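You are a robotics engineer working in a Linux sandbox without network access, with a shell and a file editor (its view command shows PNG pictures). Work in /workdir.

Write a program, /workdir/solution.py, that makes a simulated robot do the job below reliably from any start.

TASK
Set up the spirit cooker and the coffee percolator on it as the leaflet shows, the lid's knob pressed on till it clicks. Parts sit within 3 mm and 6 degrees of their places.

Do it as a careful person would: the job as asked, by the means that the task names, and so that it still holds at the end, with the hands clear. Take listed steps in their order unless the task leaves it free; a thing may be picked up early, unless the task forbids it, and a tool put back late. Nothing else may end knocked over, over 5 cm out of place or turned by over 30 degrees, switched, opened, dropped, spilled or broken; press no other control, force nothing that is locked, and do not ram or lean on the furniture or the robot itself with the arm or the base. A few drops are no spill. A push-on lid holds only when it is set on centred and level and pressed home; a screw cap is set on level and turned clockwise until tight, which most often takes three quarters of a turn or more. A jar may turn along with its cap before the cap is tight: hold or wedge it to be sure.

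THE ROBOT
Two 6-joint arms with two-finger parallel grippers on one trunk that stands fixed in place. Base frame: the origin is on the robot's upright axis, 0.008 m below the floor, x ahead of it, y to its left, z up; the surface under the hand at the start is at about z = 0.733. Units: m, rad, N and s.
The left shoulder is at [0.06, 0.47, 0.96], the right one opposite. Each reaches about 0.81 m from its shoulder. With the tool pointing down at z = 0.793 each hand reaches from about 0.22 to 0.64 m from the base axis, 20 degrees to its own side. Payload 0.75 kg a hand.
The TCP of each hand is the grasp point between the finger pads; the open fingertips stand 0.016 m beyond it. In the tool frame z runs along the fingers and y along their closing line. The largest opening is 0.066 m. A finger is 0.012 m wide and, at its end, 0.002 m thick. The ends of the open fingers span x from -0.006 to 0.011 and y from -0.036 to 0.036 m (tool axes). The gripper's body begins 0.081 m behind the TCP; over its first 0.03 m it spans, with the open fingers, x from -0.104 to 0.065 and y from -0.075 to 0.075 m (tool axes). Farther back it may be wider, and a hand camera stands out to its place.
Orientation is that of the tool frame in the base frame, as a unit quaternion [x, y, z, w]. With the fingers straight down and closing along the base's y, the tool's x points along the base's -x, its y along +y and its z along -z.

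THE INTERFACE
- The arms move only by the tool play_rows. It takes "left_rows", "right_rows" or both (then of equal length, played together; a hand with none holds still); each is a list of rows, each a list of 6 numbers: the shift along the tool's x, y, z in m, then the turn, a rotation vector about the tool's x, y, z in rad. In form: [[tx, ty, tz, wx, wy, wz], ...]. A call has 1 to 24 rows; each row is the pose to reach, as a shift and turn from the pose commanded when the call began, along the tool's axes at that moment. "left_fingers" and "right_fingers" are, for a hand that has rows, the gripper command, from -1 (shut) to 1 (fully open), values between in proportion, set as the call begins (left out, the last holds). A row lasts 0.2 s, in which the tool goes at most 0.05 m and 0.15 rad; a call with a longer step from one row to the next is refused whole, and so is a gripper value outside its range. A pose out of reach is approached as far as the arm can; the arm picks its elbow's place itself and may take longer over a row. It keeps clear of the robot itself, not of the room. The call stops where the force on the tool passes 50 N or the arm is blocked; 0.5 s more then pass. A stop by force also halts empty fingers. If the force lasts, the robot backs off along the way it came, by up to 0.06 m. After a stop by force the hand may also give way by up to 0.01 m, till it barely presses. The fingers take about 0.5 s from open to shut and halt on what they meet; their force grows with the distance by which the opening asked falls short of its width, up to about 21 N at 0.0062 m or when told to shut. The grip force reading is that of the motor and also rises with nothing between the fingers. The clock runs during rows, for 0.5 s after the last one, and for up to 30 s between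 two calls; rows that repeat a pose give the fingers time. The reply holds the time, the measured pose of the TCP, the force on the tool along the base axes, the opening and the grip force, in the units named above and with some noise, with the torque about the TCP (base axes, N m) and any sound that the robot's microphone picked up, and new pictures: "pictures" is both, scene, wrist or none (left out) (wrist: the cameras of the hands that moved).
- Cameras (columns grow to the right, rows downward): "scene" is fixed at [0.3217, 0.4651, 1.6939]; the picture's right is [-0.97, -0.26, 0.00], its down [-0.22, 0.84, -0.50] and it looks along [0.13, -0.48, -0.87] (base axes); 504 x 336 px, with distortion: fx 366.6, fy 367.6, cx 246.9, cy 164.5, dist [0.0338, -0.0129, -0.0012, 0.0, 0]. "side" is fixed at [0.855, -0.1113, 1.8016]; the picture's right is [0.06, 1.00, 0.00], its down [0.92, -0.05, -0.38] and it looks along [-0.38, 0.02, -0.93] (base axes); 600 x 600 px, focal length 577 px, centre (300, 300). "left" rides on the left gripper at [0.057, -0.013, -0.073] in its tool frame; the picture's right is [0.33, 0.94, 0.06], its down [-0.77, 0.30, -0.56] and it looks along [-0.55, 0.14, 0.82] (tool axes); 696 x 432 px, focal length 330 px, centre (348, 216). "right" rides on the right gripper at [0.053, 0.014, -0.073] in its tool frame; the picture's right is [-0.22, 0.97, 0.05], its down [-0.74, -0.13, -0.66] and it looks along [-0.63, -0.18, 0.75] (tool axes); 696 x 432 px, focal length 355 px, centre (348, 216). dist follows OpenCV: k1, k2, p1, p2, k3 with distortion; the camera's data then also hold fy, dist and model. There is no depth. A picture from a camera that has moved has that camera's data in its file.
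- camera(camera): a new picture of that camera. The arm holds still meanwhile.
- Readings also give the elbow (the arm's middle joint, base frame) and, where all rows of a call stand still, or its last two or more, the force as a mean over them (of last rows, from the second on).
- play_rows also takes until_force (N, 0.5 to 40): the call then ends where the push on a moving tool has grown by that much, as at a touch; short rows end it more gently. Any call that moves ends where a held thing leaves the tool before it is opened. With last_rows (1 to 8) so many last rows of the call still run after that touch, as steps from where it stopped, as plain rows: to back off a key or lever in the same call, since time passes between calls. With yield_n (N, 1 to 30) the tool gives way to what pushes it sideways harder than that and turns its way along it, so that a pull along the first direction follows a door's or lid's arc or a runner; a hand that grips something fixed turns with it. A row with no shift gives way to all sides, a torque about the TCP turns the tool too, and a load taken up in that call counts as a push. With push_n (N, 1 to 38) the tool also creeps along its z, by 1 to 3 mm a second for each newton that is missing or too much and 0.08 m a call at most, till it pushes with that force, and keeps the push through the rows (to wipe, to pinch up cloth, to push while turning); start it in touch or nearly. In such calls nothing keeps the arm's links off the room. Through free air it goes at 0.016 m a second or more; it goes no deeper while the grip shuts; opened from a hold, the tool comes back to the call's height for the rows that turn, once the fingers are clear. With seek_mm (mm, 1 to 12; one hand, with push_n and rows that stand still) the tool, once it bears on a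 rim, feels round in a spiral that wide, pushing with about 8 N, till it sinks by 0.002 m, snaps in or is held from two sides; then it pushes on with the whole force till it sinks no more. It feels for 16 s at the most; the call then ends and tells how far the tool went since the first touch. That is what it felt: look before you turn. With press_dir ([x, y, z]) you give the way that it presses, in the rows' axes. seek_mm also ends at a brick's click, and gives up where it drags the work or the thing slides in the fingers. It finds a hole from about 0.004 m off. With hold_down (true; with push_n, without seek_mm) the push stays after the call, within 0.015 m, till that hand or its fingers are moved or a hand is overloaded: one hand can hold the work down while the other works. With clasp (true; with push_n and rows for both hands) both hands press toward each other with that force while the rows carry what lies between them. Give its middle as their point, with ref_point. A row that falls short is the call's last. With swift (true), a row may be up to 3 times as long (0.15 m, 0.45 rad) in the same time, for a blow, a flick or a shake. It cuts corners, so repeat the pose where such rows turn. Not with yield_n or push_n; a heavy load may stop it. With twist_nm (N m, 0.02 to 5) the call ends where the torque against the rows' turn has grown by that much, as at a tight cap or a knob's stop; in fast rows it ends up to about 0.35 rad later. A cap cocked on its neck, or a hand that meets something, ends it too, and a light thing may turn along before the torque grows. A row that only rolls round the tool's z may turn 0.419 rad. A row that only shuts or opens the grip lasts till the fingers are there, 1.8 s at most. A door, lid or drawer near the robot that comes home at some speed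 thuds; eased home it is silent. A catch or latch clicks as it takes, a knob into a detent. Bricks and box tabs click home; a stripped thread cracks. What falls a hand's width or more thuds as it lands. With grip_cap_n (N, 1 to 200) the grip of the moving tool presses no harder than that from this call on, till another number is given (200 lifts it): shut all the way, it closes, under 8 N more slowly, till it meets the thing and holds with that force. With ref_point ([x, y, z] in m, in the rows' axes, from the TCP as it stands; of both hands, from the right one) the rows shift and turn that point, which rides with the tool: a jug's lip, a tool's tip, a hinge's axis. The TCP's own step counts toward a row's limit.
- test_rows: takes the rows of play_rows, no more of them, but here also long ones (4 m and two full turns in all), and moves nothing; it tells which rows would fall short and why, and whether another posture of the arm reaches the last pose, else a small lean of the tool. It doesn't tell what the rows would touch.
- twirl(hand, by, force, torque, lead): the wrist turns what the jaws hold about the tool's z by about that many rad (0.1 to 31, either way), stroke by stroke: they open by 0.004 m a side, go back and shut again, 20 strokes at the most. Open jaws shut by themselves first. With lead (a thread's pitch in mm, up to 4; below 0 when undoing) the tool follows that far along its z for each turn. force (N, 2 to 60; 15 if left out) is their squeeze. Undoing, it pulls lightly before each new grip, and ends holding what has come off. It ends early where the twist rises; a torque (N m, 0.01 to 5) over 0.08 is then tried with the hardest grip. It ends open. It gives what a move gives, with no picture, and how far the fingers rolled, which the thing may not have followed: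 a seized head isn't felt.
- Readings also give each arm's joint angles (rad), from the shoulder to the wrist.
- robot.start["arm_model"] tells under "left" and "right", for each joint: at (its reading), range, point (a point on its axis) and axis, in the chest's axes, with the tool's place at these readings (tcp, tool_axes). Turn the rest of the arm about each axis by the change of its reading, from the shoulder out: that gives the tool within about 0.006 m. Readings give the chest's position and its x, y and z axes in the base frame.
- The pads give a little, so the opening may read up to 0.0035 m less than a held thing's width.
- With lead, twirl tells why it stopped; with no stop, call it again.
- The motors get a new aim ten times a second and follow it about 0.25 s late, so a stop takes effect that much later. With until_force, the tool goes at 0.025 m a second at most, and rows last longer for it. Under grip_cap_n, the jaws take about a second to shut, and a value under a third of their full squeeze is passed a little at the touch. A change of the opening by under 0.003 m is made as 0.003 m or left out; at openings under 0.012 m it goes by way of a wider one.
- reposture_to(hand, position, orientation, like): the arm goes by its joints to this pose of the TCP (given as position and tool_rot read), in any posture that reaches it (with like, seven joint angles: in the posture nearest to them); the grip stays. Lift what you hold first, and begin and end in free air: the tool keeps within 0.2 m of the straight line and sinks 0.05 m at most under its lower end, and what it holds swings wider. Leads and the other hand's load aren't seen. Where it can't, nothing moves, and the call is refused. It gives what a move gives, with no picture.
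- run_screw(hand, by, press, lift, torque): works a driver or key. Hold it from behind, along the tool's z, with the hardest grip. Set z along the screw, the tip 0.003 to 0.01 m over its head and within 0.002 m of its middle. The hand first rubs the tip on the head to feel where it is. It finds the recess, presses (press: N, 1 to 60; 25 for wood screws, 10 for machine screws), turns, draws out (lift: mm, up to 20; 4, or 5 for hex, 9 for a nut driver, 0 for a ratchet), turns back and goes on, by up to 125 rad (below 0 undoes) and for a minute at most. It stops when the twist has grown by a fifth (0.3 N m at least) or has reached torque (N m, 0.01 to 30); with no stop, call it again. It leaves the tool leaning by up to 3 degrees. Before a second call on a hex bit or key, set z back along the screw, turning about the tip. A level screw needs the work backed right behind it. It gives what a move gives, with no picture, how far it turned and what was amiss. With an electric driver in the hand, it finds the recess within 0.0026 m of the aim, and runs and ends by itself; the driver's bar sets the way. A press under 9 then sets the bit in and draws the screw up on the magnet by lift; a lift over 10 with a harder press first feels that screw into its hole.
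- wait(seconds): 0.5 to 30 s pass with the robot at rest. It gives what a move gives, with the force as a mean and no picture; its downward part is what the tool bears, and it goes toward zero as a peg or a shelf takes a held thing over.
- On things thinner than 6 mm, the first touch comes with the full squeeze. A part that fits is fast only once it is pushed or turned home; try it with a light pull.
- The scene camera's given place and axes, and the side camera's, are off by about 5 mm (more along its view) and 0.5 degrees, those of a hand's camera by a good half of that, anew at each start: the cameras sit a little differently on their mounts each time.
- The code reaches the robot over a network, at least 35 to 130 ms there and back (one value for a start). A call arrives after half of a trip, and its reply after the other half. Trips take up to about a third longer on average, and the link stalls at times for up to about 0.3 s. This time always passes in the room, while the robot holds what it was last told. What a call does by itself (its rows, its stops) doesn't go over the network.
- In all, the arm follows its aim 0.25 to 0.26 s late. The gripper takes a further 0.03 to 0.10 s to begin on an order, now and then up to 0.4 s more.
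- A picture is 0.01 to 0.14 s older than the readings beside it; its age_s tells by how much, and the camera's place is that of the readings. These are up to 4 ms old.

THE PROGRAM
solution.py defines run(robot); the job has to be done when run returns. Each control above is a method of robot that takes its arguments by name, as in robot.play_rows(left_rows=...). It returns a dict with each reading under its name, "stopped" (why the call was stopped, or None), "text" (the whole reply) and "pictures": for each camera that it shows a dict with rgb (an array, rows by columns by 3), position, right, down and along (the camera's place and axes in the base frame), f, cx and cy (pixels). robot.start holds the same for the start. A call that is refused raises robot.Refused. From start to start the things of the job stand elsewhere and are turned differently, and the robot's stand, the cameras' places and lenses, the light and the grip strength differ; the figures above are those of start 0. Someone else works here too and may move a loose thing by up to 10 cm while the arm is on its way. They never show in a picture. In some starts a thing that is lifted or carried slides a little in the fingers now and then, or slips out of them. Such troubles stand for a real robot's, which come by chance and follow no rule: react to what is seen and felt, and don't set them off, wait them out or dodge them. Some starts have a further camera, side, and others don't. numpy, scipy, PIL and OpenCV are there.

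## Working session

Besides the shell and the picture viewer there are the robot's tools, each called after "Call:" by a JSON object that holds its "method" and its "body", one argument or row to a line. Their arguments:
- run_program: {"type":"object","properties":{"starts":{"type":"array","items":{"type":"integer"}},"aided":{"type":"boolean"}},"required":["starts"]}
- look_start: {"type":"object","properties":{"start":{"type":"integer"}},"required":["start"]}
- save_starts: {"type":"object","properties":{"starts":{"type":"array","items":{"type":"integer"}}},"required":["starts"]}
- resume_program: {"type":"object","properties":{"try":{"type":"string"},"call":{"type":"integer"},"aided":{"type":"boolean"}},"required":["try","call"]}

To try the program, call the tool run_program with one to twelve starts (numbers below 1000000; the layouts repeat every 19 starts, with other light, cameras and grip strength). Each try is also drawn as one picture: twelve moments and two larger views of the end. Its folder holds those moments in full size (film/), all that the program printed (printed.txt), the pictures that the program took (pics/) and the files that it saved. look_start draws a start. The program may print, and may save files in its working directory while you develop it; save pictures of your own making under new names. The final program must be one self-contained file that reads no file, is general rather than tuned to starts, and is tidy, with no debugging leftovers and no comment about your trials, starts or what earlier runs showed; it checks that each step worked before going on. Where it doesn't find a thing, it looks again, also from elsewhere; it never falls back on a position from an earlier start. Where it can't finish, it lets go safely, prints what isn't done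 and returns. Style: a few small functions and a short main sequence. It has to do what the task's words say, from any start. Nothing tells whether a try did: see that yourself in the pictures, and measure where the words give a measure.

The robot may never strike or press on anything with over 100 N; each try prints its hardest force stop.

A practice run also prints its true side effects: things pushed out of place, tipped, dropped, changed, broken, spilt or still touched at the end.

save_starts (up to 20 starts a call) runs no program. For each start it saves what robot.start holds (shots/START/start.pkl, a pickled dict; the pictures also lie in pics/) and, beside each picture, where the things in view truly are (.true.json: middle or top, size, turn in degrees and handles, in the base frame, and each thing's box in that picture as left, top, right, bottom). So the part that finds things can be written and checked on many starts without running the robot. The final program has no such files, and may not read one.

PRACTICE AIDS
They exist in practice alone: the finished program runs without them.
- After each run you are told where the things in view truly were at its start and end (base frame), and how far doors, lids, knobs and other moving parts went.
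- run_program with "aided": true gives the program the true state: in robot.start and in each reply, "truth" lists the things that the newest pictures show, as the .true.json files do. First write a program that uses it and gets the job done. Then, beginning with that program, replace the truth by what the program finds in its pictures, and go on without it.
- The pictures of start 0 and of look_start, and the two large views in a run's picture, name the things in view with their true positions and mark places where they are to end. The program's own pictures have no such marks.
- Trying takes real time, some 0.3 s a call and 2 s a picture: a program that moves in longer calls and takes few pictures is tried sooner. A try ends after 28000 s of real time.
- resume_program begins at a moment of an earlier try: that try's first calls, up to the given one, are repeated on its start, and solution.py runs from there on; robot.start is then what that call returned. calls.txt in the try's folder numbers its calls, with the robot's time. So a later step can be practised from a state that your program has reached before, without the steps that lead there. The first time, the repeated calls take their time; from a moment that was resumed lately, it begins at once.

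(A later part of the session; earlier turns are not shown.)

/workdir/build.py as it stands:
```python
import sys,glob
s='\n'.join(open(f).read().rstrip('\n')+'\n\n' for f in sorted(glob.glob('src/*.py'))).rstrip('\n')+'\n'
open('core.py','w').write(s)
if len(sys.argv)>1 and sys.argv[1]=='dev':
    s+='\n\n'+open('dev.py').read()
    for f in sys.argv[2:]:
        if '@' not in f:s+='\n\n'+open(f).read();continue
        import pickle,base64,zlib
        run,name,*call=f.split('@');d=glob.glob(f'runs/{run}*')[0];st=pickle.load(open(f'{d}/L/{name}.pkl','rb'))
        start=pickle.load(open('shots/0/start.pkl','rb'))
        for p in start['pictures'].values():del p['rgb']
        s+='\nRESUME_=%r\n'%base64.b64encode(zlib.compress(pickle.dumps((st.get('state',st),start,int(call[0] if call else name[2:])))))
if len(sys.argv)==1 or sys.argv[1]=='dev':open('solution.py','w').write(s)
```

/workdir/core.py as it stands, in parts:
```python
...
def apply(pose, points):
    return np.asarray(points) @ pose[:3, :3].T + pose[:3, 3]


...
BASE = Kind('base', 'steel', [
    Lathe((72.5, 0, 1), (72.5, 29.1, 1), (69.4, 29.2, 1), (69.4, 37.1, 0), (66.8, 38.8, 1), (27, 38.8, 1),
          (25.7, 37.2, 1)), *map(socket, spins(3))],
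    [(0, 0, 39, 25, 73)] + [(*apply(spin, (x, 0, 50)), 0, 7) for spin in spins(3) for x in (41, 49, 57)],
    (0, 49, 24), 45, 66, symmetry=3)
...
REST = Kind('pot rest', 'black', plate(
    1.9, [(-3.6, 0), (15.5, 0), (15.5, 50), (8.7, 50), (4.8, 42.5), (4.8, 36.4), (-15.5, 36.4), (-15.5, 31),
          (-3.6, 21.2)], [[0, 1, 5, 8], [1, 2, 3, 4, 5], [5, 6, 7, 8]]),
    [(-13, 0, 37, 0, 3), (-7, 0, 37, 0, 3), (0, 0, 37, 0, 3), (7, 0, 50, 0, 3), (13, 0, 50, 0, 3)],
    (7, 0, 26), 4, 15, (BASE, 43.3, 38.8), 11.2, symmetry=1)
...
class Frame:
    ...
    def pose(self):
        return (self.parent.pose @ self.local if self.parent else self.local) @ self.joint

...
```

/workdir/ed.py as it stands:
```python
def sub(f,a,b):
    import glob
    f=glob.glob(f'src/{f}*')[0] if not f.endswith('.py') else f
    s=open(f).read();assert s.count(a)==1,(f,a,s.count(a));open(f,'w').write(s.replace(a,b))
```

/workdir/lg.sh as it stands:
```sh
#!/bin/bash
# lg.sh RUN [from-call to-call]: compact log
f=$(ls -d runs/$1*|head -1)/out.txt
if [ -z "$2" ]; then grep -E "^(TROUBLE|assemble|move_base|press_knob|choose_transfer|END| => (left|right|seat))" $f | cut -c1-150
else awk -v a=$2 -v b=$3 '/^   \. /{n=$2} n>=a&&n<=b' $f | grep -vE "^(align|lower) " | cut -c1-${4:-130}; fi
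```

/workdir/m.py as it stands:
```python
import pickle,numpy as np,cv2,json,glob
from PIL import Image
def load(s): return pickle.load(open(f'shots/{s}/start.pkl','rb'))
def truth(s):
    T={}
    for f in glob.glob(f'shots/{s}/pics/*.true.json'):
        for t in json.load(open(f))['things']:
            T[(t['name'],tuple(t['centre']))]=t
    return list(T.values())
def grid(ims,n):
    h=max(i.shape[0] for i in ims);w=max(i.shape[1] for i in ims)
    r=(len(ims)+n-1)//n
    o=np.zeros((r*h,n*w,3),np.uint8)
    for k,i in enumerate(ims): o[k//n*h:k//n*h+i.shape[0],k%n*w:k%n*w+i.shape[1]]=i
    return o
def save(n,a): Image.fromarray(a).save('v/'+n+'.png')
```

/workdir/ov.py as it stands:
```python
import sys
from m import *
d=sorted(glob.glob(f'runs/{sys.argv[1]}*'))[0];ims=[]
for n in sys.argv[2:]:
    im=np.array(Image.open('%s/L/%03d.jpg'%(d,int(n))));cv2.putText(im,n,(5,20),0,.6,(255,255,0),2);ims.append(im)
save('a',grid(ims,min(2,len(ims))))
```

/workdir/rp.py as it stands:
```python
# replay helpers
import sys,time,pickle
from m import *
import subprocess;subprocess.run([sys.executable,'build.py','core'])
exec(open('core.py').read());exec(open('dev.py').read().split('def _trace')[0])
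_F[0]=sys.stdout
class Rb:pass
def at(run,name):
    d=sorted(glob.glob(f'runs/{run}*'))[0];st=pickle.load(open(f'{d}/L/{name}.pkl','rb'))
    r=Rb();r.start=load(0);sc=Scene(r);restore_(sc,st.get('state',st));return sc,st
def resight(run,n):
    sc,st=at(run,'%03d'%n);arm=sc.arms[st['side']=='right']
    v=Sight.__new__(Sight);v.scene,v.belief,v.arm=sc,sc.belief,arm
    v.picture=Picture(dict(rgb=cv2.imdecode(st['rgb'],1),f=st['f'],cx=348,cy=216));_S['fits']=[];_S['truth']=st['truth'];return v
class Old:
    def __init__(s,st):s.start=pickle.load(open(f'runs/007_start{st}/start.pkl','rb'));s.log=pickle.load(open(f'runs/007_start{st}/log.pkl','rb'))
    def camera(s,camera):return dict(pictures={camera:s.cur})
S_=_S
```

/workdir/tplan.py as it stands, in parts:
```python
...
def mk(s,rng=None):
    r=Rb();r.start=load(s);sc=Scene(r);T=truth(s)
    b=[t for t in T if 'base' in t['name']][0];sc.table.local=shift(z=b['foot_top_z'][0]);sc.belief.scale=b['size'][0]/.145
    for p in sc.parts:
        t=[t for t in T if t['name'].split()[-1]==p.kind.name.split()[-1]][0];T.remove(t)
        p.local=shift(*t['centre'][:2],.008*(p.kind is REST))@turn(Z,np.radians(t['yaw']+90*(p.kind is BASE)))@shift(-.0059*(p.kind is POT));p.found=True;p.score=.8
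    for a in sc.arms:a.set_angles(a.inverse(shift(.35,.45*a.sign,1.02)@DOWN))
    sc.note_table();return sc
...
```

```bash
cd /workdir && ./lg.sh 025_start40 142 276 150 | grep -v "^   \. " | grep -E "look|rest|pick|place|choose|=> (left|right)|assemble|survey|set_aside" | cut -c1-120
```

```text
  look 21 left call 148 0.2s scale 0.9691 table 0.7208 missing []
      rest2 ok 0.85/430 step[0.4, -0.2, 0.1] 0.2deg d[1.0, -2.0, 2.0] tilt 0/0
      rest3 ok 0.81/317 step[0.2, -0.0, 0.0] 0.1deg d[1.0, -2.0, 2.0] tilt 0/0
      rest4 ok 0.90/345 step[0.0, -0.1, -0.1] 0.4deg d[2.0, -2.0, 2.0] tilt 0/0
  look 22 left call 150 0.1s scale 0.9690 table 0.7202 missing []
      rest2 ok 0.87/324 step[2.3, -1.7, 0.1] 0.3deg d[1.0, -3.0, 1.0] tilt 0/0
      rest3 ok 0.81/366 step[0.4, -0.3, 0.2] 0.2deg d[1.0, -3.0, 1.0] tilt 0/0
      rest4 ok 0.87/348 step[-0.1, -0.0, -0.1] 0.2deg d[1.0, -2.0, 1.0] tilt 0/0
  look 23 left call 153 0.1s scale 0.9690 table 0.7199 missing []
      rest2 ok 0.83/290 step[0.3, -0.3, -0.1] 0.1deg d[1.0, -3.0, 1.0] tilt 0/0
      rest3 ok 0.87/333 step[0.1, -0.3, 0.1] 0.1deg d[1.0, -3.0, 1.0] tilt 0/0
      rest4 ok 0.94/145 step[0.0, -0.0, -0.0] 0.0deg d[1.0, -2.0, 1.0] tilt 0/0
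choose_transfer pot rest call 164
 => left lean 0.11 0.0s
place left pot rest base call 164
  look 24 left call 168 0.4s scale 0.9696 table 0.7197 missing []
      rest2 ok 0.74/206 step[1.6, 0.2, -0.4] 0.7deg d[1.0, -3.0, 0.0] tilt 0/1
  look 25 right call 172 0.4s scale 0.9694 table 0.7197 missing []
      rest2 ok 0.75/116 step[-0.2, -0.2, 0.4] 0.2deg d[1.0, -3.0, 1.0] tilt 0/0
  look 26 left call 173 0.2s scale 0.9695 table 0.7197 missing []
      rest2 ok 0.79/204 step[0.1, 0.1, -0.2] 0.3deg d[2.0, -3.0, 1.0] tilt 0/0
  look 27 left call 186 0.4s scale 0.9695 table 0.7197 missing []
      rest2 ok 0.86/188 step[-0.1, -0.1, -0.9] 0.5deg d[0.0, -3.0, 1.0] tilt 1/0
  look 28 right call 187 0.3s scale 0.9695 table 0.7196 missing []
      rest2 ok 0.68/155 step[-0.2, -0.1, -0.2] 0.1deg d[1.0, -3.0, 1.0] tilt 1/0
survey  call 187
assemble pot rest call 187
choose_transfer pot rest call 187
 => left lean 0.10 0.0s
pick left pot rest call 187
  look 29 left call 192 0.6s scale 0.9689 table 0.7195 missing []
      rest2 ok 0.86/180 step[0.2, 0.1, 0.2] 0.2deg d[1.0, -3.0, 1.0] tilt 0/0
      rest3 ok 0.81/427 step[0.1, -0.2, 0.0] 0.1deg d[1.0, -3.0, 1.0] tilt 0/0
      rest4 ok 0.87/372 step[-0.1, 0.1, -0.1] 0.0deg d[2.0, -3.0, 1.0] tilt 0/0
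  look 30 left call 194 0.1s scale 0.9692 table 0.7195 missing []
      rest3 ok 0.80/345 step[-0.3, 0.1, 0.2] 0.1deg d[1.0, -3.0, 1.0] tilt 0/0
      rest4 ok 0.84/350 step[-0.1, -0.4, 0.0] 0.1deg d[1.0, -3.0, 0.0] tilt 0/0
  look 31 left call 197 0.1s scale 0.9693 table 0.7196 missing []
      rest3 ok 0.83/450 step[-0.4, -0.0, -0.1] 0.1deg d[1.0, -3.0, 1.0] tilt 0/0
      rest4 ok 0.87/333 step[0.0, -0.0, 0.1] 0.0deg d[1.0, -3.0, 1.0] tilt 0/0
choose_transfer pot rest call 206
 => left lean 0.10 0.0s
place left pot rest base call 206
  look 32 left call 210 7.3s scale 0.9694 table 0.7195 missing ['pot rest']
      rest3 ok 0.85/267 step[0.2, 0.1, -0.2] 0.2deg d[1.0, -4.0, 0.0] tilt 0/0
      rest4 LOST 0.15/190 miss1 d[26.0, -26.0, 28.0] tilt 0/84
  look 33 right call 215 18.3s scale 0.9693 table 0.7195 missing ['pot rest']
      rest2 ok 0.72/77 step[0.0, 0.2, 0.2] 0.1deg d[0.0, -3.0, 1.0] tilt 1/0
      rest3 ok 0.89/114 step[0.2, 0.1, 0.3] 0.2deg d[0.0, -4.0, 0.0] tilt 0/0
  look 34 left call 216 6.2s scale 0.9693 table 0.7195 missing ['pot rest']
      rest3 ok 0.87/276 step[-0.0, -0.0, 0.0] 0.0deg d[0.0, -4.0, 0.0] tilt 0/0
  look 35 left call 230 4.2s scale 0.9695 table 0.7194 missing ['pot rest']
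      rest3 ok 0.78/281 step[-0.0, -0.2, -0.0] 0.2deg d[0.0, -4.0, 1.0] tilt 1/1
  look 36 right call 232 21.0s scale 0.9693 table 0.7195 missing ['pot rest']
      rest2 ok 0.68/75 step[0.0, 0.1, 0.0] 0.1deg d[0.0, -3.0, 1.0] tilt 1/0
      rest3 ok 0.89/114 step[-0.1, 0.0, 0.3] 0.1deg d[0.0, -4.0, 0.0] tilt 0/0
  look 37 left call 233 5.0s scale 0.9693 table 0.7195 missing ['pot rest']
      rest3 ok 0.86/276 step[0.0, 0.0, -0.0] 0.1deg d[0.0, -4.0, 1.0] tilt 0/0
  look 38 left call 252 9.0s scale 0.9694 table 0.7195 missing ['pot rest']
      rest3 ok 0.84/285 step[-0.1, -0.4, -0.6] 0.6deg d[1.0, -4.0, 0.0] tilt 0/0
      rest4 LOST 0.20/92 miss1 d[27.0, -26.0, 27.0] tilt 0/84
  look 39 right call 253 19.2s scale 0.9692 table 0.7195 missing ['pot rest']
      rest2 ok 0.66/74 step[0.0, 0.1, 0.0] 0.0deg d[0.0, -4.0, 1.0] tilt 1/0
      rest3 ok 0.74/149 step[-0.2, -0.0, 0.5] 0.2deg d[1.0, -5.0, 1.0] tilt 0/0
survey  call 253
  look 40 left call 257 20.4s scale 0.9691 table 0.7195 missing []
      rest4 ok 0.82/204 step[-0.3, -0.6, 3.7] 2.3deg d[1.0, -3.0, 3.0] tilt 88/84
  look 41 left call 260 0.3s scale 0.9689 table 0.7195 missing []
      rest4 ok 0.72/293 step[0.6, 0.1, -2.8] 5.4deg d[1.0, -3.0, 0.0] tilt 87/84
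      rest2 ok 0.78/153 step[-0.1, -0.0, 0.1] 0.2deg d[0.0, -3.0, 1.0] tilt 1/0
      rest3 ok 0.87/164 step[0.1, 0.0, 0.1] 0.1deg d[1.0, -5.0, 1.0] tilt 0/0
set_aside pot rest call 260
choose_transfer pot rest call 260
 => left lean 0.70 0.9s
pick left pot rest call 260
  look 42 left call 262 0.1s scale 0.9690 table 0.7193 missing []
      rest4 ok 0.76/574 step[-0.4, -1.3, 0.5] 2.3deg d[1.0, -2.0, 0.0] tilt 87/84
  look 43 left call 269 0.1s scale 0.9690 table 0.7192 missing []
      rest4 ok 0.73/746 step[0.0, -0.5, 0.5] 0.1deg d[2.0, -2.0, 0.0] tilt 87/84
TROUBLE in pick the left arm was stopped: stopped in row 1 (left hand): the force on the tool passed its limit at 50 N (
TROUBLE in set_aside the left arm was stopped: stopped in row 1 (left hand): the force on the tool passed its limit at 5
```

```bash
cd /workdir && ./lg.sh 025_start40 260 305 130
```

```text
   . 261 433.1 l 24 [285.6, 321.1, 780.6] [2.1, -0.5, 2.9] w 65.6 S-1.1
  look 42 left call 262 0.1s scale 0.9690 table 0.7193 missing []
      rest4 ok 0.76/574 step[-0.4, -1.3, 0.5] 2.3deg d[1.0, -2.0, 0.0] tilt 87/84
   . 263 434.8 l 3 [282.8, 295.9, 749.9] [1.2, 1.3, 2.5] w 43.6 S-0.8
   . 264 435.6 l 1 [279.7, 294.6, 746.5] [-2.5, 1.3, 2.7] w 43.6 S-0.1
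   . 265 436.4 l 1 [279.9, 292.2, 744.5] [-2.6, 1.6, 4.0] w 43.6 S-0.4
   . 266 437.2 l 1 [281.3, 290.9, 744.5] [-1.2, 2.1, -2.2] w 43.6 S1.0
   . 267 438.1 l 1 [281.1, 290.5, 744.5] [-1.7, 0.1, -3.6] w 43.6 S1.3
   . 268 438.9 l 1 [283.5, 289.9, 746.4] [1.0, -0.8, -4.1] w 43.6 S0.8
 => align [-0.2, -0.8, -1.5] rot [-1.0, 5.0, 1.0]
  look 43 left call 269 0.1s scale 0.9690 table 0.7192 missing []
      rest4 ok 0.73/746 step[0.0, -0.5, 0.5] 0.1deg d[2.0, -2.0, 0.0] tilt 87/84
 => align [-0.2, -0.5, -1.5] rot [-1.0, 4.0, 4.0]
   . 270 440.2 l 1 [284.2, 289.1, 745.5] [-0.7, 1.3, 2.4] w 43.6 S-0.4
   . 271 441.0 l 1 [283.1, 290.6, 741.7] [-1.7, 0.9, 2.9] w 43.6 S-0.3
   . 272 441.8 l 1 [281.7, 290.1, 737.8] [-3.0, 1.1, 2.6] w 43.6 S0.0
   . 273 442.7 l 1 [282.8, 290.1, 736.2] [-7.0, 4.7, 14.7] w 43.0 S-2.2
   . 274 443.5 l 1 [283.1, 290.3, 735.9] [-13.0, 9.2, 23.7] w 42.5 S-3.2
   . 275 444.3 l 1 [283.1, 290.7, 736.2] [-10.1, 9.0, 18.5] w 42.7 S-2.4
 => lower [-1.0, 0.4, 1.8] rot [-7.0, 8.0, 21.0]
 => align [-1.0, 0.4, 1.8] rot [-7.0, 8.0, 21.0]
   . 276 445.2 l 4 [289.6, 289.1, 738.5] [0.8, 0.5, 1.4] w 29.6 S-0.5 stopped in row 1 (left hand): the force on the tool passed i
TROUBLE in pick the left arm was stopped: stopped in row 1 (left hand): the force on the tool passed its limit at 50 N (the readin
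TROUBLE in set_aside the left arm was stopped: stopped in row 1 (left hand): the force on the tool passed its limit at 50 N (the r
   . 277 446.8 l 4 [286.7, 290.0, 738.0] [-4.2, 4.3, 4.6] w 40.8 S-0.1
climb left call 277
   . 278 447.6 l 1 [286.2, 290.2, 739.1] [2.3, -0.2, -6.4] w 41.3 S1.2
   . 279 448.4 l 1 [287.8, 290.0, 743.8] [1.6, -2.0, -5.6] w 41.6 S1.0
   . 280 449.2 l 1 [289.1, 290.4, 749.2] [2.9, -1.1, -5.6] w 41.6 S0.8
   . 281 450.1 l 1 [288.5, 291.5, 754.3] [2.7, -2.2, -5.2] w 41.6 S0.7
   . 282 450.9 l 1 [287.4, 291.7, 759.9] [3.9, -1.9, -5.7] w 41.6 S0.6
   . 283 451.7 l 1 [288.2, 291.5, 765.9] [3.2, -0.7, -4.4] w 41.6 S0.5
   . 284 452.6 l 1 [288.2, 291.5, 772.2] [2.7, -2.2, -4.8] w 41.6 S0.6
climb right call 284
   . 285 453.5 r 1 [351.5, -445.0, 1019.1] [2.7, 0.1, 1.7] w 65.8 S-0.1
survey  call 285
set_aside pot rest call 285
choose_transfer pot rest call 285
 => left lean 0.70 0.7s
pick left pot rest call 285
   . 286 455.4 l 3 [290.2, 291.8, 793.8] [4.3, -0.9, -4.5] w 65.6 S0.4
   . 287 456.2 l 1 [285.1, 318.2, 794.6] [2.3, -1.0, -4.8] w 65.6 S0.7
   . 288 457.4 l 3 [283.5, 320.4, 785.8] [1.0, -0.1, 2.2] w 65.6 S-0.7
  look 44 left call 289 0.1s scale 0.9689 table 0.7193 missing []
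      rest4 ok 0.77/578 MOVED step[-1.6, -2.3, 0.2] 3.6deg d[2.0, -2.0, -0.0] tilt 86/84
   . 290 459.1 l 3 [283.1, 293.6, 750.0] [-2.9, 0.9, 3.7] w 43.6 S-0.3
   . 291 459.9 l 1 [283.8, 291.9, 748.6] [-2.7, 1.4, 3.8] w 43.6 S-0.3
   . 292 460.9 l 1 [284.5, 290.7, 747.1] [-3.7, 0.7, 2.8] w 43.6 S0.1
 => align [-2.3, 0.8, -1.2] rot [-10.0, 4.0, 5.0]
  look 45 left call 293 0.0s scale 0.9690 table 0.7192 missing []
      rest4 ok 0.74/745 step[-0.1, -0.6, 0.4] 0.3deg d[2.0, -2.0, -0.0] tilt 86/84
   . 294 462.1 l 1 [286.0, 290.3, 747.4] [-2.8, 2.1, 1.5] w 43.6 S0.3
 => align [-1.1, 0.6, -1.3] rot [-10.0, 6.0, 0.0]
   . 295 462.9 l 1 [286.4, 289.1, 743.9] [-0.8, 0.7, 2.8] w 43.6 S-0.5
   . 296 463.7 l 1 [287.3, 289.1, 743.5] [-8.1, 9.7, 23.7] w 42.5 S-4.5
   . 297 464.6 l 1 [286.9, 289.4, 743.4] [-6.4, 6.4, 15.4] w 43.1 S-2.7
 => lower [-0.1, 0.2, 8.8] rot [-1.0, 7.0, 18.0]
TROUBLE in pick the fingers do not get down to the pot rest
TROUBLE in set_aside the fingers do not get down to the pot rest
   . 298 466.2 l 4 [283.5, 290.5, 742.8] [-10.5, 8.8, 16.0] w 53.7 S-1.8
climb left call 298
   . 299 467.0 l 1 [285.5, 290.3, 745.1] [0.0, 0.1, -4.0] w 55.1 S1.1
   . 300 467.9 l 1 [287.3, 290.5, 750.6] [2.6, -0.6, -4.7] w 55.1 S0.7
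   . 301 468.8 l 1 [287.9, 290.4, 755.9] [3.7, -1.3, -5.7] w 55.1 S0.7
   . 302 469.9 l 1 [284.0, 291.5, 762.2] [1.1, -1.3, -3.8] w 55.1 S0.7
   . 303 470.7 l 1 [284.1, 291.8, 767.4] [1.3, -1.7, -3.9] w 55.1 S0.6
   . 304 471.5 l 1 [286.0, 291.9, 773.0] [2.8, -1.2, -5.0] w 55.1 S0.7
climb right call 304
   . 305 472.3 r 1 [351.5, -445.0, 1019.1] [1.8, -0.5, 2.2] w 65.8 S-0.4
survey  call 305
set_aside pot rest call 305
choose_transfer pot rest call 305
 => left lean 0.50 1.0s
pick left pot rest call 305
```

```bash
cd /workdir && ./lg.sh 025_start40 192 210 130; python ov.py 025_start40 31 32 41 43
```

```text
   . 193 268.6 l 12 [346.5, 288.4, 840.9] [-3.1, 2.8, 0.5] w 66.0 S0.1
  look 30 left call 194 0.1s scale 0.9692 table 0.7195 missing []
      shield5 ok 0.93/728 step[-0.1, -0.0, 0.2] 0.3deg d[2.0, -3.0, 1.0] tilt 0/0
      rest3 ok 0.80/345 step[-0.3, 0.1, 0.2] 0.1deg d[1.0, -3.0, 1.0] tilt 0/0
      rest4 ok 0.84/350 step[-0.1, -0.4, 0.0] 0.1deg d[1.0, -3.0, 0.0] tilt 0/0
      knob10 ok 0.87/205 step[-0.0, 0.0, -0.0] 0.0deg d[1.0, -3.0, -0.0] tilt 0/0
   . 195 270.2 l 3 [345.4, 283.6, 806.6] [0.9, -1.4, 3.5] w 15.1 S-1.3
   . 196 271.1 l 1 [344.1, 283.9, 800.8] [1.1, -0.5, 2.6] w 15.1 S-0.9
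 => align [0.9, 0.2, 0.1] rot [-6.0, 2.0, 3.0]
  look 31 left call 197 0.1s scale 0.9693 table 0.7196 missing []
      rest3 ok 0.83/450 step[-0.4, -0.0, -0.1] 0.1deg d[1.0, -3.0, 1.0] tilt 0/0
      rest4 ok 0.87/333 step[0.0, -0.0, 0.1] 0.0deg d[1.0, -3.0, 1.0] tilt 0/0
 => align [1.4, 0.2, 0.2] rot [-5.0, -1.0, 2.0]
   . 198 272.3 l 1 [341.7, 283.8, 792.7] [0.6, -1.2, 2.3] w 15.1 S-0.8
   . 199 273.1 l 1 [341.0, 284.1, 785.5] [0.4, 0.5, 1.5] w 15.1 S-0.3
   . 200 274.0 l 1 [341.7, 283.8, 779.3] [0.7, -0.7, 2.3] w 15.1 S-0.7
   . 201 274.8 l 1 [340.6, 284.2, 773.1] [1.7, -0.8, 2.5] w 15.1 S-1.0
   . 202 275.6 l 1 [338.8, 284.0, 766.5] [-1.4, -0.4, 2.7] w 15.1 S-0.6
 => lower [-3.6, 1.1, -1.6] rot [-8.0, 14.0, -1.0]
   . 203 276.4 l 1 [340.1, 284.1, 766.2] [-1.7, 1.0, 2.5] w 15.1 S-0.2
   . 204 277.3 l 1 [341.9, 282.5, 765.8] [0.3, 0.2, 1.6] w 15.1 S-0.4
 => align [-0.2, -0.1, -2.3] rot [-1.0, -3.0, -1.0]
   . 205 278.7 l 4 [342.2, 282.7, 765.8] [2.5, -1.1, 2.7] w 2.6 S-1.2
lift left call 205
   . 206 280.1 l 4 [339.7, 285.4, 789.3] [1.2, -0.4, -3.3] w 2.6 S0.7
choose_transfer pot rest call 206
 => left lean 0.10 0.0s
place left pot rest base call 206
   . 207 281.4 l 3 [338.3, 286.1, 868.2] [-0.5, -0.2, -4.1] w 2.6 S1.2
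   . 208 283.8 l 9 [406.5, 24.9, 870.9] [-7.5, 9.0, -1.1] w 2.6 S1.5
   . 209 285.0 l 3 [406.2, 24.3, 864.7] [-0.9, -0.2, 1.8] w 2.6 S-1.0
  look 32 left call 210 7.3s scale 0.9694 table 0.7195 missing ['pot rest']
      base0 ok 0.90/1032 step[-0.5, -0.5, -0.1] 0.1deg d[0.0, -3.0, -0.0] tilt 0/0
      burner1 ok 0.83/752 step[-0.0, -0.0, 0.1] 0.2deg d[-0.0, -4.0, 0.0] tilt 0/0
      rest3 ok 0.85/267 step[0.2, 0.1, -0.2] 0.2deg d[1.0, -4.0, 0.0] tilt 0/0
      rest4 LOST 0.15/190 miss1 d[26.0, -26.0, 28.0] tilt 0/84
      knob10 ok 0.90/203 step[0.0, -0.1, -0.2] 0.0deg d[1.0, -3.0, -0.0] tilt 0/0
```

View /workdir/v/a.png

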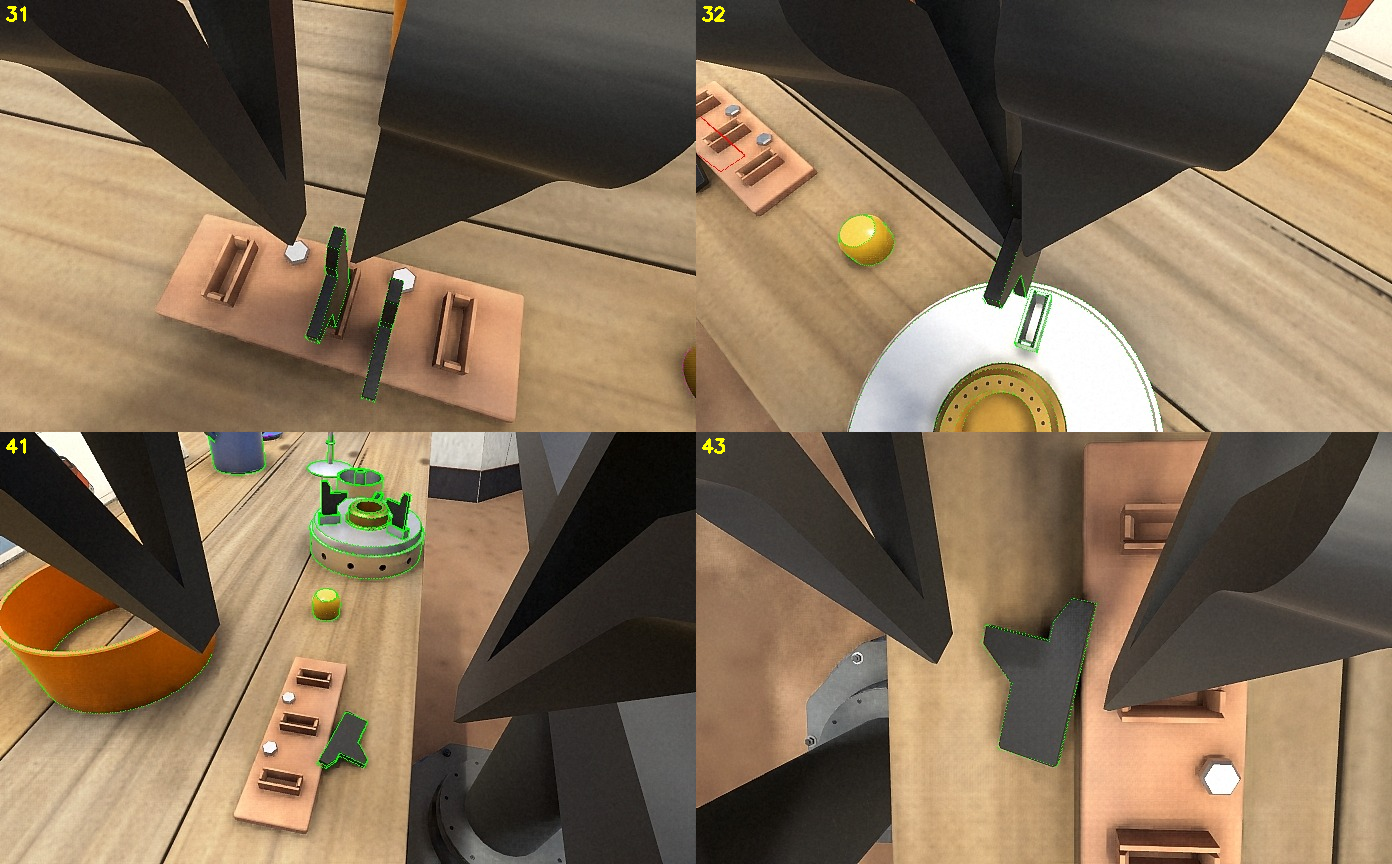

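Call:
{"method": "save_starts", "body": {
  "starts": [100,101,102,103,104,105,106,107,108,109,110,111,112,113,114,115,116,117,118,119]
}}

```text
shots/100: start.pkl, pics/000_scene.true.json, pics/000_right.true.json, pics/000_left.true.json, pics/000_side.true.json
shots/101: start.pkl, pics/000_scene.true.json, pics/000_right.true.json, pics/000_left.true.json, pics/000_side.true.json
shots/102: start.pkl, pics/000_scene.true.json, pics/000_right.true.json, pics/000_left.true.json, pics/000_side.true.json
shots/103: start.pkl, pics/000_scene.true.json, pics/000_right.true.json, pics/000_left.true.json, pics/000_side.true.json
shots/104: start.pkl, pics/000_scene.true.json, pics/000_right.true.json, pics/000_left.true.json, pics/000_side.true.json
shots/105: start.pkl, pics/000_scene.true.json, pics/000_right.true.json, pics/000_left.true.json, pics/000_side.true.json
shots/106: start.pkl, pics/000_scene.true.json, pics/000_right.true.json, pics/000_left.true.json, pics/000_side.true.json
shots/107: start.pkl, pics/000_scene.true.json, pics/000_right.true.json, pics/000_left.true.json, pics/000_side.true.json
shots/108: start.pkl, pics/000_scene.true.json, pics/000_right.true.json, pics/000_left.true.json, pics/000_side.true.json
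shots/109: start.pkl, pics/000_scene.true.json, pics/000_right.true.json, pics/000_left.true.json, pics/000_side.true.json
shots/110: start.pkl, pics/000_scene.true.json, pics/000_right.true.json, pics/000_left.true.json, pics/000_side.true.json
shots/111: start.pkl, pics/000_scene.true.json, pics/000_right.true.json, pics/000_left.true.json, pics/000_side.true.json
shots/112: start.pkl, pics/000_scene.true.json, pics/000_right.true.json, pics/000_left.true.json, pics/000_side.true.json
shots/113: start.pkl, pics/000_scene.true.json, pics/000_right.true.json, pics/000_left.true.json, pics/000_side.true.json
shots/114: start.pkl, pics/000_scene.true.json, pics/000_right.true.json, pics/000_left.true.json, pics/000_side.true.json
shots/115: start.pkl, pics/000_scene.true.json, pics/000_right.true.json, pics/000_left.true.json, pics/000_side.true.json
shots/116: start.pkl, pics/000_scene.true.json, pics/000_right.true.json, pics/000_left.true.json, pics/000_side.true.json
shots/117: start.pkl, pics/000_scene.true.json, pics/000_right.true.json, pics/000_left.true.json, pics/000_side.true.json
shots/118: start.pkl, pics/000_scene.true.json, pics/000_right.true.json, pics/000_left.true.json, pics/000_side.true.json
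shots/119: start.pkl, pics/000_scene.true.json, pics/000_right.true.json, pics/000_left.true.json, pics/000_side.true.json
```

```bash
cd /workdir; ls shots/0 shots/0/pics; cat tplan.py; df -h . | tail -1
```

```text
shots/0:
pics
start.pkl

shots/0/pics:
000_left.json
000_left.png
000_left.true.json
000_right.json
000_right.png
000_right.true.json
000_scene.json
000_scene.png
000_scene.true.json
000_side.json
000_side.png
000_side.true.json
from rp import *
def mk(s,rng=None):
    r=Rb();r.start=load(s);sc=Scene(r);T=truth(s)
    b=[t for t in T if 'base' in t['name']][0];sc.table.local=shift(z=b['foot_top_z'][0]);sc.belief.scale=b['size'][0]/.145
    for p in sc.parts:
        t=[t for t in T if t['name'].split()[-1]==p.kind.name.split()[-1]][0];T.remove(t)
        p.local=shift(*t['centre'][:2],.008*(p.kind is REST))@turn(Z,np.radians(t['yaw']+90*(p.kind is BASE)))@shift(-.0059*(p.kind is POT));p.found=True;p.score=.8
    for a in sc.arms:a.set_angles(a.inverse(shift(.35,.45*a.sign,1.02)@DOWN))
    sc.note_table();return sc
if __name__=='__main__':
  for s in eval(sys.argv[1]):
    sc=mk(s);t0=time.time();out=[];sc.station=choose_station(sc)
    for p,pl in [(p,side_spots) for p in in_the_way(sc)]+[(p,destinations) for p in sc.parts]:
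        g,e=pl(sc,p);H,c=transfer_costs(sc,p,g);a,h,k=np.unravel_index((c+e).argmin(),c.shape)
        out.append(('[%s %s%.1f/%.1f]' if pl is side_spots else '%s %s%.1f/%.1f')%(p.kind.name.split()[-1][:3],'lr'[a],tilt(H[h]@DOWN),c[a,h,k]))
        p.local=inv(sc.table.pose)@g[k];p.seated=True
    print(s,sc.station.round(2),*out,'%.0fs'%(time.time()-t0),flush=True)
/dev/vda        252G   12G   70G  15% /
```

```bash
cd /workdir && cat rp.py; cat > tgap.py <<'E'
from tplan import *
import os
res=[]
for s in sorted(int(d) for d in os.listdir('shots')):
    try:sc=mk(s)
    except Exception as e:continue
    R=sorted([p for p in sc.parts if p.kind is REST],key=lambda p:p.pose[1,3])
    P=[np.array([apply(p.pose,[x*1e-3,0,0])[:2] for x in np.linspace(-15.5,15.5,12)]) for p in R]
    for i in(0,1):
        res.append((round(1e3*norm(P[i][:,None]-P[i+1],axis=-1).min()),round(1e3*norm(P[i][7:,None]-P[i+1][7:],axis=-1).min()),round(1e3*(R[i+1].pose-R[i].pose)[1,3]),s))
print(len(res));print(sorted(res)[:25])
E
python tgap.py
```

```text
# replay helpers
import sys,time,pickle
from m import *
import subprocess;subprocess.run([sys.executable,'build.py','core'])
exec(open('core.py').read());exec(open('dev.py').read().split('def _trace')[0])
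_F[0]=sys.stdout
class Rb:pass
def at(run,name):
    d=sorted(glob.glob(f'runs/{run}*'))[0];st=pickle.load(open(f'{d}/L/{name}.pkl','rb'))
    r=Rb();r.start=load(0);sc=Scene(r);restore_(sc,st.get('state',st));return sc,st
def resight(run,n):
    sc,st=at(run,'%03d'%n);arm=sc.arms[st['side']=='right']
    v=Sight.__new__(Sight);v.scene,v.belief,v.arm=sc,sc.belief,arm
    v.picture=Picture(dict(rgb=cv2.imdecode(st['rgb'],1),f=st['f'],cx=348,cy=216));_S['fits']=[];_S['truth']=st['truth'];return v
class Old:
    def __init__(s,st):s.start=pickle.load(open(f'runs/007_start{st}/start.pkl','rb'));s.log=pickle.load(open(f'runs/007_start{st}/log.pkl','rb'))
    def camera(s,camera):return dict(pictures={camera:s.cur})
S_=_S
120
[(20, 20, 20, 18), (20, 20, 21, 2), (20, 20, 21, 21), (20, 20, 21, 116), (21, 21, 21, 37), (21, 21, 21, 113), (22, 22, 21, 17), (22, 22, 21, 36), (22, 22, 21, 112), (22, 22, 22, 5), (22, 22, 22, 24), (22, 22, 22, 100), (22, 22, 22, 119), (25, 28, 27, 34), (25, 29, 28, 7), (25, 29, 28, 26), (25, 29, 28, 102), (26, 29, 28, 15), (26, 29, 28, 110), (27, 29, 27, 2), (27, 29, 27, 116), (28, 30, 28, 21), (33, 33, 34, 5), (33, 33, 34, 24), (33, 33, 34, 100)]
```

```bash
cd /workdir && python - <<'E'
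from ed import sub
sub('30','(7, 0, 26), 4, 15, (BASE','(9.5, 0, 33), 4, 12.5, (BASE')
sub('30','34, 25, (-2, 0, 9)),','34, 25, (-2, 0, 9), opening=18),')
sub('30','31, 25, (3, 0, 7)),','31, 25, (3, 0, 7), opening=18),')
E
./lg.sh 025_start45 | grep -v "choose_transfer\|=> left\|=> right" | head -70; grep -n "^set_aside\|^trim\|^inspect" runs/025_start45/out.txt
```

```text
move_base base call 18
assemble burner call 70
 => seat error [-0.3, -0.6, 0.6, -2.8, 0.3, -2.2]
assemble pot rest call 124
 => seat error [-0.1, 0.2, -0.0, 1.0, 2.9, -3.2]
assemble pot rest call 175
 => seat error [0.5, 0.4, -0.0, 2.8, 1.9, -3.1]
assemble pot rest call 254
 => seat error [0.4, -0.4, 0.0, -4.3, -1.2, -1.9]
assemble wind shield call 300
 => seat error [-0.4, 0.4, -0.4, 0.8, 1.0, 20.4]
assemble pot call 357
 => seat error [1.4, 0.3, -0.0, 1.9, 1.2, 19.2]
assemble stem call 424
 => seat error [-0.6, -1.9, 0.6, 0.5, 0.9, -14.5]
assemble basket call 479
 => seat error [1.3, 0.6, 0.3, -0.4, 1.6, -5.5]
assemble lid call 540
 => seat error [0.6, 1.5, 0.3, -1.3, 0.8, -2.1]
assemble knob call 587
 => seat error [0.0, -0.1, -0.1, 2.7, 4.6, -11.9]
press_knob knob call 638
assemble wind shield call 850
 => seat error [-0.1, -0.7, -0.3, -0.5, -1.0, 1.3]
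assemble pot call 904
TROUBLE in assemble the pot does not sit right
assemble pot call 981
 => seat error [-0.5, -0.7, -0.3, -3.0, -1.9, 28.5]
assemble stem call 1047
 => seat error [0.2, 0.0, 0.6, 1.1, 1.4, -5.7]
assemble basket call 1101
 => seat error [2.1, 0.8, 0.3, 2.3, -1.4, -8.6]
assemble lid call 1158
 => seat error [0.5, 0.4, 0.1, -1.7, -1.4, 0.2]
END real 1496s cpu 106s
58:set_aside burner call 18
900:inspect pot call 414
921:trim pot call 424
1029:trim pot call 479
1141:trim basket call 540
1236:trim lid call 587
1390:inspect pot call 670
1409:inspect wind shield call 676
1440:set_aside lid call 691
1513:set_aside basket call 727
1587:set_aside stem call 767
1675:set_aside pot call 815
1987:inspect pot call 964
2146:inspect pot call 1038
2166:trim pot call 1047
2277:trim pot call 1101
2383:trim basket call 1158
2480:trim lid call 1200
```

```bash
cd /workdir && ./lg.sh 025_start45 630 692 130 | cut -c1-125; 
```

```text
   . 630 730.5 l 1 [337.3, 12.8, 933.1] [1.3, -1.6, 2.1] w 28.3 S-1.0
 => lower [0.0, 0.0, 0.8] rot [4.0, 4.0, 1.0]
let_go left lid call 630
   . 631 732.1 l 4 [336.2, 14.3, 928.6] [-2.7, 3.5, 0.0] w 48.4 S0.2
climb left call 631
   . 632 733.0 l 1 [335.7, 15.4, 928.7] [-2.5, 2.4, -3.3] w 48.4 S1.7
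   . 633 733.8 l 1 [336.1, 14.5, 934.1] [-0.9, 0.4, -1.3] w 48.4 S0.6
   . 634 734.5 l 1 [336.6, 14.6, 934.4] [-0.7, 0.6, -4.0] w 48.4 S2.0
   . 635 735.3 l 1 [336.8, 14.5, 938.7] [-0.5, 0.3, -4.3] w 48.4 S2.2
   . 636 736.7 l 4 [335.8, 14.1, 968.5] [-0.7, 0.9, -3.3] w 48.4 S1.6
  look 90 left call 637 0.2s scale 1.0210 table 0.7202 missing []
      base0 ok 0.86/188 step[0.0, -0.3, 0.0] 0.6deg d[-2.0, -3.0, -0.0] tilt 0/0
      shield5 ok 0.81/510 step[0.0, 0.2, -0.2] 0.4deg d[-2.0, -2.0, 1.0] tilt 0/0
      lid9 ok 0.91/636 step[0.2, -0.1, 0.2] 0.1deg d[-2.0, -4.0, 1.0] tilt 0/0
      pot6 ok 0.78/141 step[-0.1, -0.1, -0.1] 0.5deg d[-1.0, -1.0, 1.0] tilt 0/0
      knob10 ok 0.70/308 step[-0.3, -0.2, 0.7] 0.6deg d[-1.0, -4.0, 2.0] tilt 1/0
  look 91 right call 638 0.2s scale 1.0209 table 0.7202 missing []
      shield5 ok 0.79/306 step[0.2, -0.3, -0.4] 0.3deg d[-2.0, -2.0, 0.0] tilt 0/0
      lid9 ok 0.80/359 step[0.0, -0.3, 0.1] 0.1deg d[-2.0, -4.0, 1.0] tilt 0/0
      pot6 ok 0.79/161 step[-0.6, -0.1, 0.2] 0.1deg d[-1.0, -1.0, 1.0] tilt 0/0
      knob10 ok 0.75/173 step[0.3, 0.2, -2.5] 0.4deg d[-1.0, -4.0, -0.0] tilt 1/0
 => seat error [0.0, -0.1, -0.1, 2.7, 4.6, -11.9]
survey  call 638
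press_knob knob call 638
   . 639 739.2 r 3 [282.2, -126.4, 1108.5] [-4.0, -4.1, -4.7] w 66.0 S1.0
   . 640 742.0 r 11 [353.1, -444.6, 1120.7] [6.2, 1.0, 3.5] w 66.0 S-0.2
   . 641 743.4 r 4 [347.6, -450.0, 1022.1] [0.0, 0.4, 2.6] w 66.0 S-0.6
   . 642 744.6 l 3 [335.5, 14.2, 1014.5] [-5.2, 7.2, -3.5] w 66.0 S1.3
   . 643 745.8 l 3 [335.9, 9.4, 1014.2] [-6.4, 10.4, -4.2] w 66.0 S1.5
   . 644 747.2 l 3 [336.7, 8.7, 981.7] [7.7, -11.5, 3.0] w 66.0 S-1.2
  look 92 left call 645 0.2s scale 1.0207 table 0.7202 missing []
      shield5 ok 0.82/250 step[-0.0, -0.1, -0.3] 0.2deg d[-2.0, -3.0, 0.0] tilt 0/0
      lid9 ok 0.86/591 step[-0.1, 0.3, -0.1] 0.2deg d[-2.0, -4.0, 1.0] tilt 0/0
      pot6 -- 0.85/75 d[-1.0, -1.0, 1.0] tilt 0/0
      knob10 ok 0.65/347 step[-0.1, 0.2, 0.1] 0.3deg d[-2.0, -4.0, -0.0] tilt 0/0
   . 646 748.5 l 1 [336.2, 9.5, 966.3] [7.6, -11.5, 2.3] w 66.0 S-1.0
 => align [0.8, 0.2, 0.3] rot [-12.0, -14.0, -2.0]
  look 93 left call 647 0.1s scale 1.0207 table 0.7202 missing []
      shield5 ok 0.81/240 step[0.1, -0.0, -0.1] 0.1deg d[-2.0, -3.0, 0.0] tilt 0/0
      lid9 ok 0.85/613 step[-0.0, 0.1, 0.1] 0.2deg d[-2.0, -4.0, 1.0] tilt 0/0
      pot6 -- 0.88/70 d[-1.0, -2.0, 1.0] tilt 0/0
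      knob10 ok 0.65/385 step[-0.1, 0.1, 0.0] 0.2deg d[-2.0, -4.0, -0.0] tilt 1/0
   . 648 750.7 l 4 [335.2, 9.5, 966.2] [1.5, -3.8, -1.4] w 0.0 S0.6
   . 649 751.7 l 1 [335.7, 8.6, 964.1] [8.0, -12.1, 1.6] w 0.0 S-0.7
 => align [0.3, -0.8, 2.0] rot [-7.0, -9.0, 0.0]
   . 650 752.5 l 1 [335.1, 9.3, 960.6] [6.9, -11.8, 2.6] w 0.0 S-1.2
   . 651 753.3 l 1 [335.0, 8.7, 958.8] [4.7, -11.6, 2.9] w 0.0 S-1.5
   . 652 754.0 l 1 [334.9, 9.5, 954.9] [6.3, -11.4, 3.2] w 0.0 S-1.6
 => lower [-0.6, -0.1, 0.9] rot [-10.0, -4.0, -1.0]
   . 653 754.8 l 1 [335.2, 9.2, 954.8] [2.1, -2.6, 5.2] w 0.0 S-2.8
   . 654 755.7 l 1 [335.5, 8.9, 954.6] [2.8, -3.9, 8.3] w 0.0 S-4.5
   . 655 756.5 l 1 [335.2, 9.7, 954.6] [-0.3, 0.9, 4.8] w 0.0 S-2.5
   . 656 757.3 l 1 [335.2, 9.9, 954.6] [-5.2, 7.4, 2.8] w 0.0 S-1.5
   . 657 758.1 l 1 [335.2, 9.5, 954.5] [-4.1, 8.9, 5.1] w 0.0 S-2.7
   . 658 759.1 l 1 [335.6, 8.0, 954.5] [-3.6, 8.6, 8.6] w 0.0 S-4.6
   . 659 759.9 l 1 [335.4, 8.2, 954.4] [-4.5, 7.7, 10.3] w 0.0 S-5.6
   . 660 761.0 l 1 [335.5, 7.8, 954.3] [-1.6, 5.6, 16.4] w 0.0 S-8.9
   . 661 761.8 l 1 [335.4, 7.9, 954.3] [2.5, -0.6, 18.6] w 0.0 S-9.9
   . 662 762.6 l 1 [335.3, 7.9, 954.3] [3.9, -3.0, 21.8] w 0.0 S-11.6
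   . 663 763.4 l 1 [335.3, 8.0, 954.2] [0.1, 3.4, 20.7] w 0.0 S-11.2
   . 664 764.2 l 1 [335.3, 8.1, 953.2] [6.5, -5.4, 29.2] w 0.0 S-15.5 heard: snap
   . 665 765.0 l 1 [334.8, 8.8, 953.1] [-0.9, 6.1, 19.3] w 0.0 S-10.5
   . 666 765.9 l 1 [334.7, 8.5, 953.4] [5.5, -9.0, 9.7] w 0.0 S-5.1
climb left call 666
   . 667 766.6 l 1 [334.2, 8.4, 953.9] [5.9, -11.2, 1.3] w 0.0 S-0.8
   . 668 767.4 l 1 [333.2, 10.7, 956.4] [-0.6, 1.2, -4.2] w 0.0 S2.1
   . 669 768.2 l 1 [334.4, 9.0, 963.9] [-2.0, 2.1, -4.4] w 0.0 S2.2
   . 670 770.0 l 6 [334.2, 9.2, 1012.4] [-7.0, 11.2, -5.6] w 0.0 S2.2
inspect pot call 670
view left call 670
   . 671 775.1 l 22 [362.6, 87.6, 996.0] [6.4, -7.3, 3.0] w 65.7 S-1.0
   . 672 776.2 l 3 [362.6, 88.3, 964.9] [1.0, -0.3, 2.2] w 65.7 S-0.9
  look 94 left call 673 0.3s scale 1.0210 table 0.7202 missing []
      shield5 ok 0.69/1012 MOVED step[2.6, -6.7, 1.7] 8.5deg d[-1.0, -2.0, -1.0] tilt 8/8
      lid9 ok 0.85/520 step[-1.0, -0.7, -0.1] 0.1deg d[-1.0, -2.0, 1.0] tilt 0/0
      pot6 ok 0.77/543 step[-0.4, 0.1, 0.4] 0.2deg d[-1.0, -1.0, 1.0] tilt 0/0
      knob10 ok 0.78/264 step[0.1, -0.2, -0.8] 0.2deg d[-1.0, -1.0, 0.0] tilt 1/0
   . 674 780.6 l 16 [353.4, 451.5, 1013.7] [6.1, -0.2, 1.5] w 65.7 S-0.3
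view right call 674
   . 675 784.3 r 15 [350.5, -84.5, 935.1] [-4.6, -4.9, -0.9] w 66.0 S0.8
  look 95 right call 676 0.2s scale 1.0210 table 0.7202 missing []
      base0 ok 0.81/444 step[0.3, -1.2, -0.5] 0.5deg d[-1.0, -1.0, -0.0] tilt 0/0
      shield5 ok 0.79/947 step[-0.2, 1.3, 0.8] 1.7deg d[-1.0, -1.0, 0.0] tilt 9/8
      lid9 ok 0.80/521 step[-0.4, 0.1, 0.2] 0.4deg d[-1.0, -2.0, 1.0] tilt 0/0
      pot6 ok 0.77/570 step[-0.6, -0.3, 0.0] 0.1deg d[-1.0, -1.0, 1.0] tilt 0/0
      knob10 ok 0.73/270 step[0.0, 0.1, -0.5] 0.2deg d[-1.0, -1.0, 0.0] tilt 1/0
survey  call 676
inspect wind shield call 676
   . 677 788.4 r 15 [353.4, -442.9, 1015.4] [7.1, -0.1, 1.1] w 66.0 S-0.1
view left call 677
   . 678 791.3 l 11 [292.3, 108.2, 908.0] [0.8, -0.1, 3.4] w 65.7 S-1.4
  look 96 left call 679 0.2s scale 1.0211 table 0.7202 missing []
      base0 ok 0.86/799 step[-0.9, 0.3, -0.1] 0.2deg d[-1.0, -1.0, -0.0] tilt 0/0
      shield5 ok 0.77/1005 step[-0.0, -0.9, -0.4] 0.6deg d[-1.0, -1.0, 0.0] tilt 8/8
      lid9 ok 0.80/504 step[-0.0, -0.0, 0.1] 0.0deg d[-1.0, -2.0, 1.0] tilt 0/0
      pot6 ok 0.82/556 step[-0.2, 0.1, 0.2] 0.0deg d[-1.0, -1.0, 1.0] tilt 0/0
      knob10 ok 0.68/280 step[-0.0, -0.1, -0.2] 0.2deg d[-1.0, -1.0, 0.0] tilt 1/0
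   . 680 794.6 l 11 [352.1, 449.0, 1008.9] [-0.9, -1.0, -3.4] w 65.7 S0.8
view right call 680
   . 681 798.5 r 16 [387.9, -107.8, 895.8] [-6.0, -5.8, 0.3] w 66.0 S0.5
  look 97 right call 682 0.2s scale 1.0209 table 0.7202 missing []
      base0 ok 0.69/599 step[0.5, -0.4, -0.1] 0.2deg d[-1.0, -1.0, -0.0] tilt 0/0
      shield5 ok 0.86/1161 step[-0.1, 0.4, -0.1] 0.7deg d[-1.0, -1.0, 0.0] tilt 8/8
      lid9 ok 0.79/462 step[-0.4, -0.0, 0.4] 0.2deg d[-1.0, -2.0, 1.0] tilt 0/0
      pot6 ok 0.74/775 step[-0.3, -0.2, 0.2] 0.1deg d[-1.0, -2.0, 1.0] tilt 0/0
      knob10 ok 0.71/255 step[-0.1, -0.1, 0.2] 0.0deg d[-1.0, -1.0, 0.0] tilt 1/0
climb left call 682
   . 683 799.9 l 1 [351.5, 449.9, 1009.5] [0.2, -0.6, -4.6] w 65.7 S1.2
climb right call 683
   . 684 800.7 r 1 [388.8, -106.5, 897.9] [-2.9, -3.0, -2.7] w 66.0 S1.4
   . 685 801.5 r 1 [388.3, -106.8, 899.6] [-1.6, -1.2, -2.5] w 66.0 S1.2
   . 686 802.3 r 1 [387.9, -106.6, 901.5] [2.7, 2.2, -3.0] w 66.0 S1.1
   . 687 803.1 r 1 [386.7, -107.5, 905.3] [0.0, 0.0, -3.5] w 66.0 S1.6
   . 688 803.9 r 1 [387.6, -107.3, 909.6] [-0.6, -0.3, -4.5] w 66.0 S2.1
   . 689 804.8 r 1 [388.3, -106.9, 916.0] [3.7, 3.7, -2.6] w 66.0 S1.2
   . 690 805.5 r 1 [388.7, -106.6, 922.1] [4.0, 2.5, -1.7] w 66.0 S0.5
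   . 691 806.3 r 1 [386.9, -107.9, 928.1] [-0.3, -0.2, -4.4] w 66.0 S2.0
survey  call 691
set_aside lid call 691
choose_transfer lid call 691
 => left lean 0.10 0.2s
pick left lid call 691
   . 692 810.3 r 16 [352.2, -446.9, 1027.7] [5.5, 0.9, 1.6] w 66.0 S-0.3
```

```bash
cd /workdir && python ov.py 025_start45 91 93 94 97; ls runs/025_start45/film
```

```text
00_0s.png
01_45s.png
02_109s.png
03_157s.png
04_216s.png
05_332s.png
06_455s.png
07_695s.png
08_817s.png
09_953s.png
10_1172s.png
11_1346s.png
```

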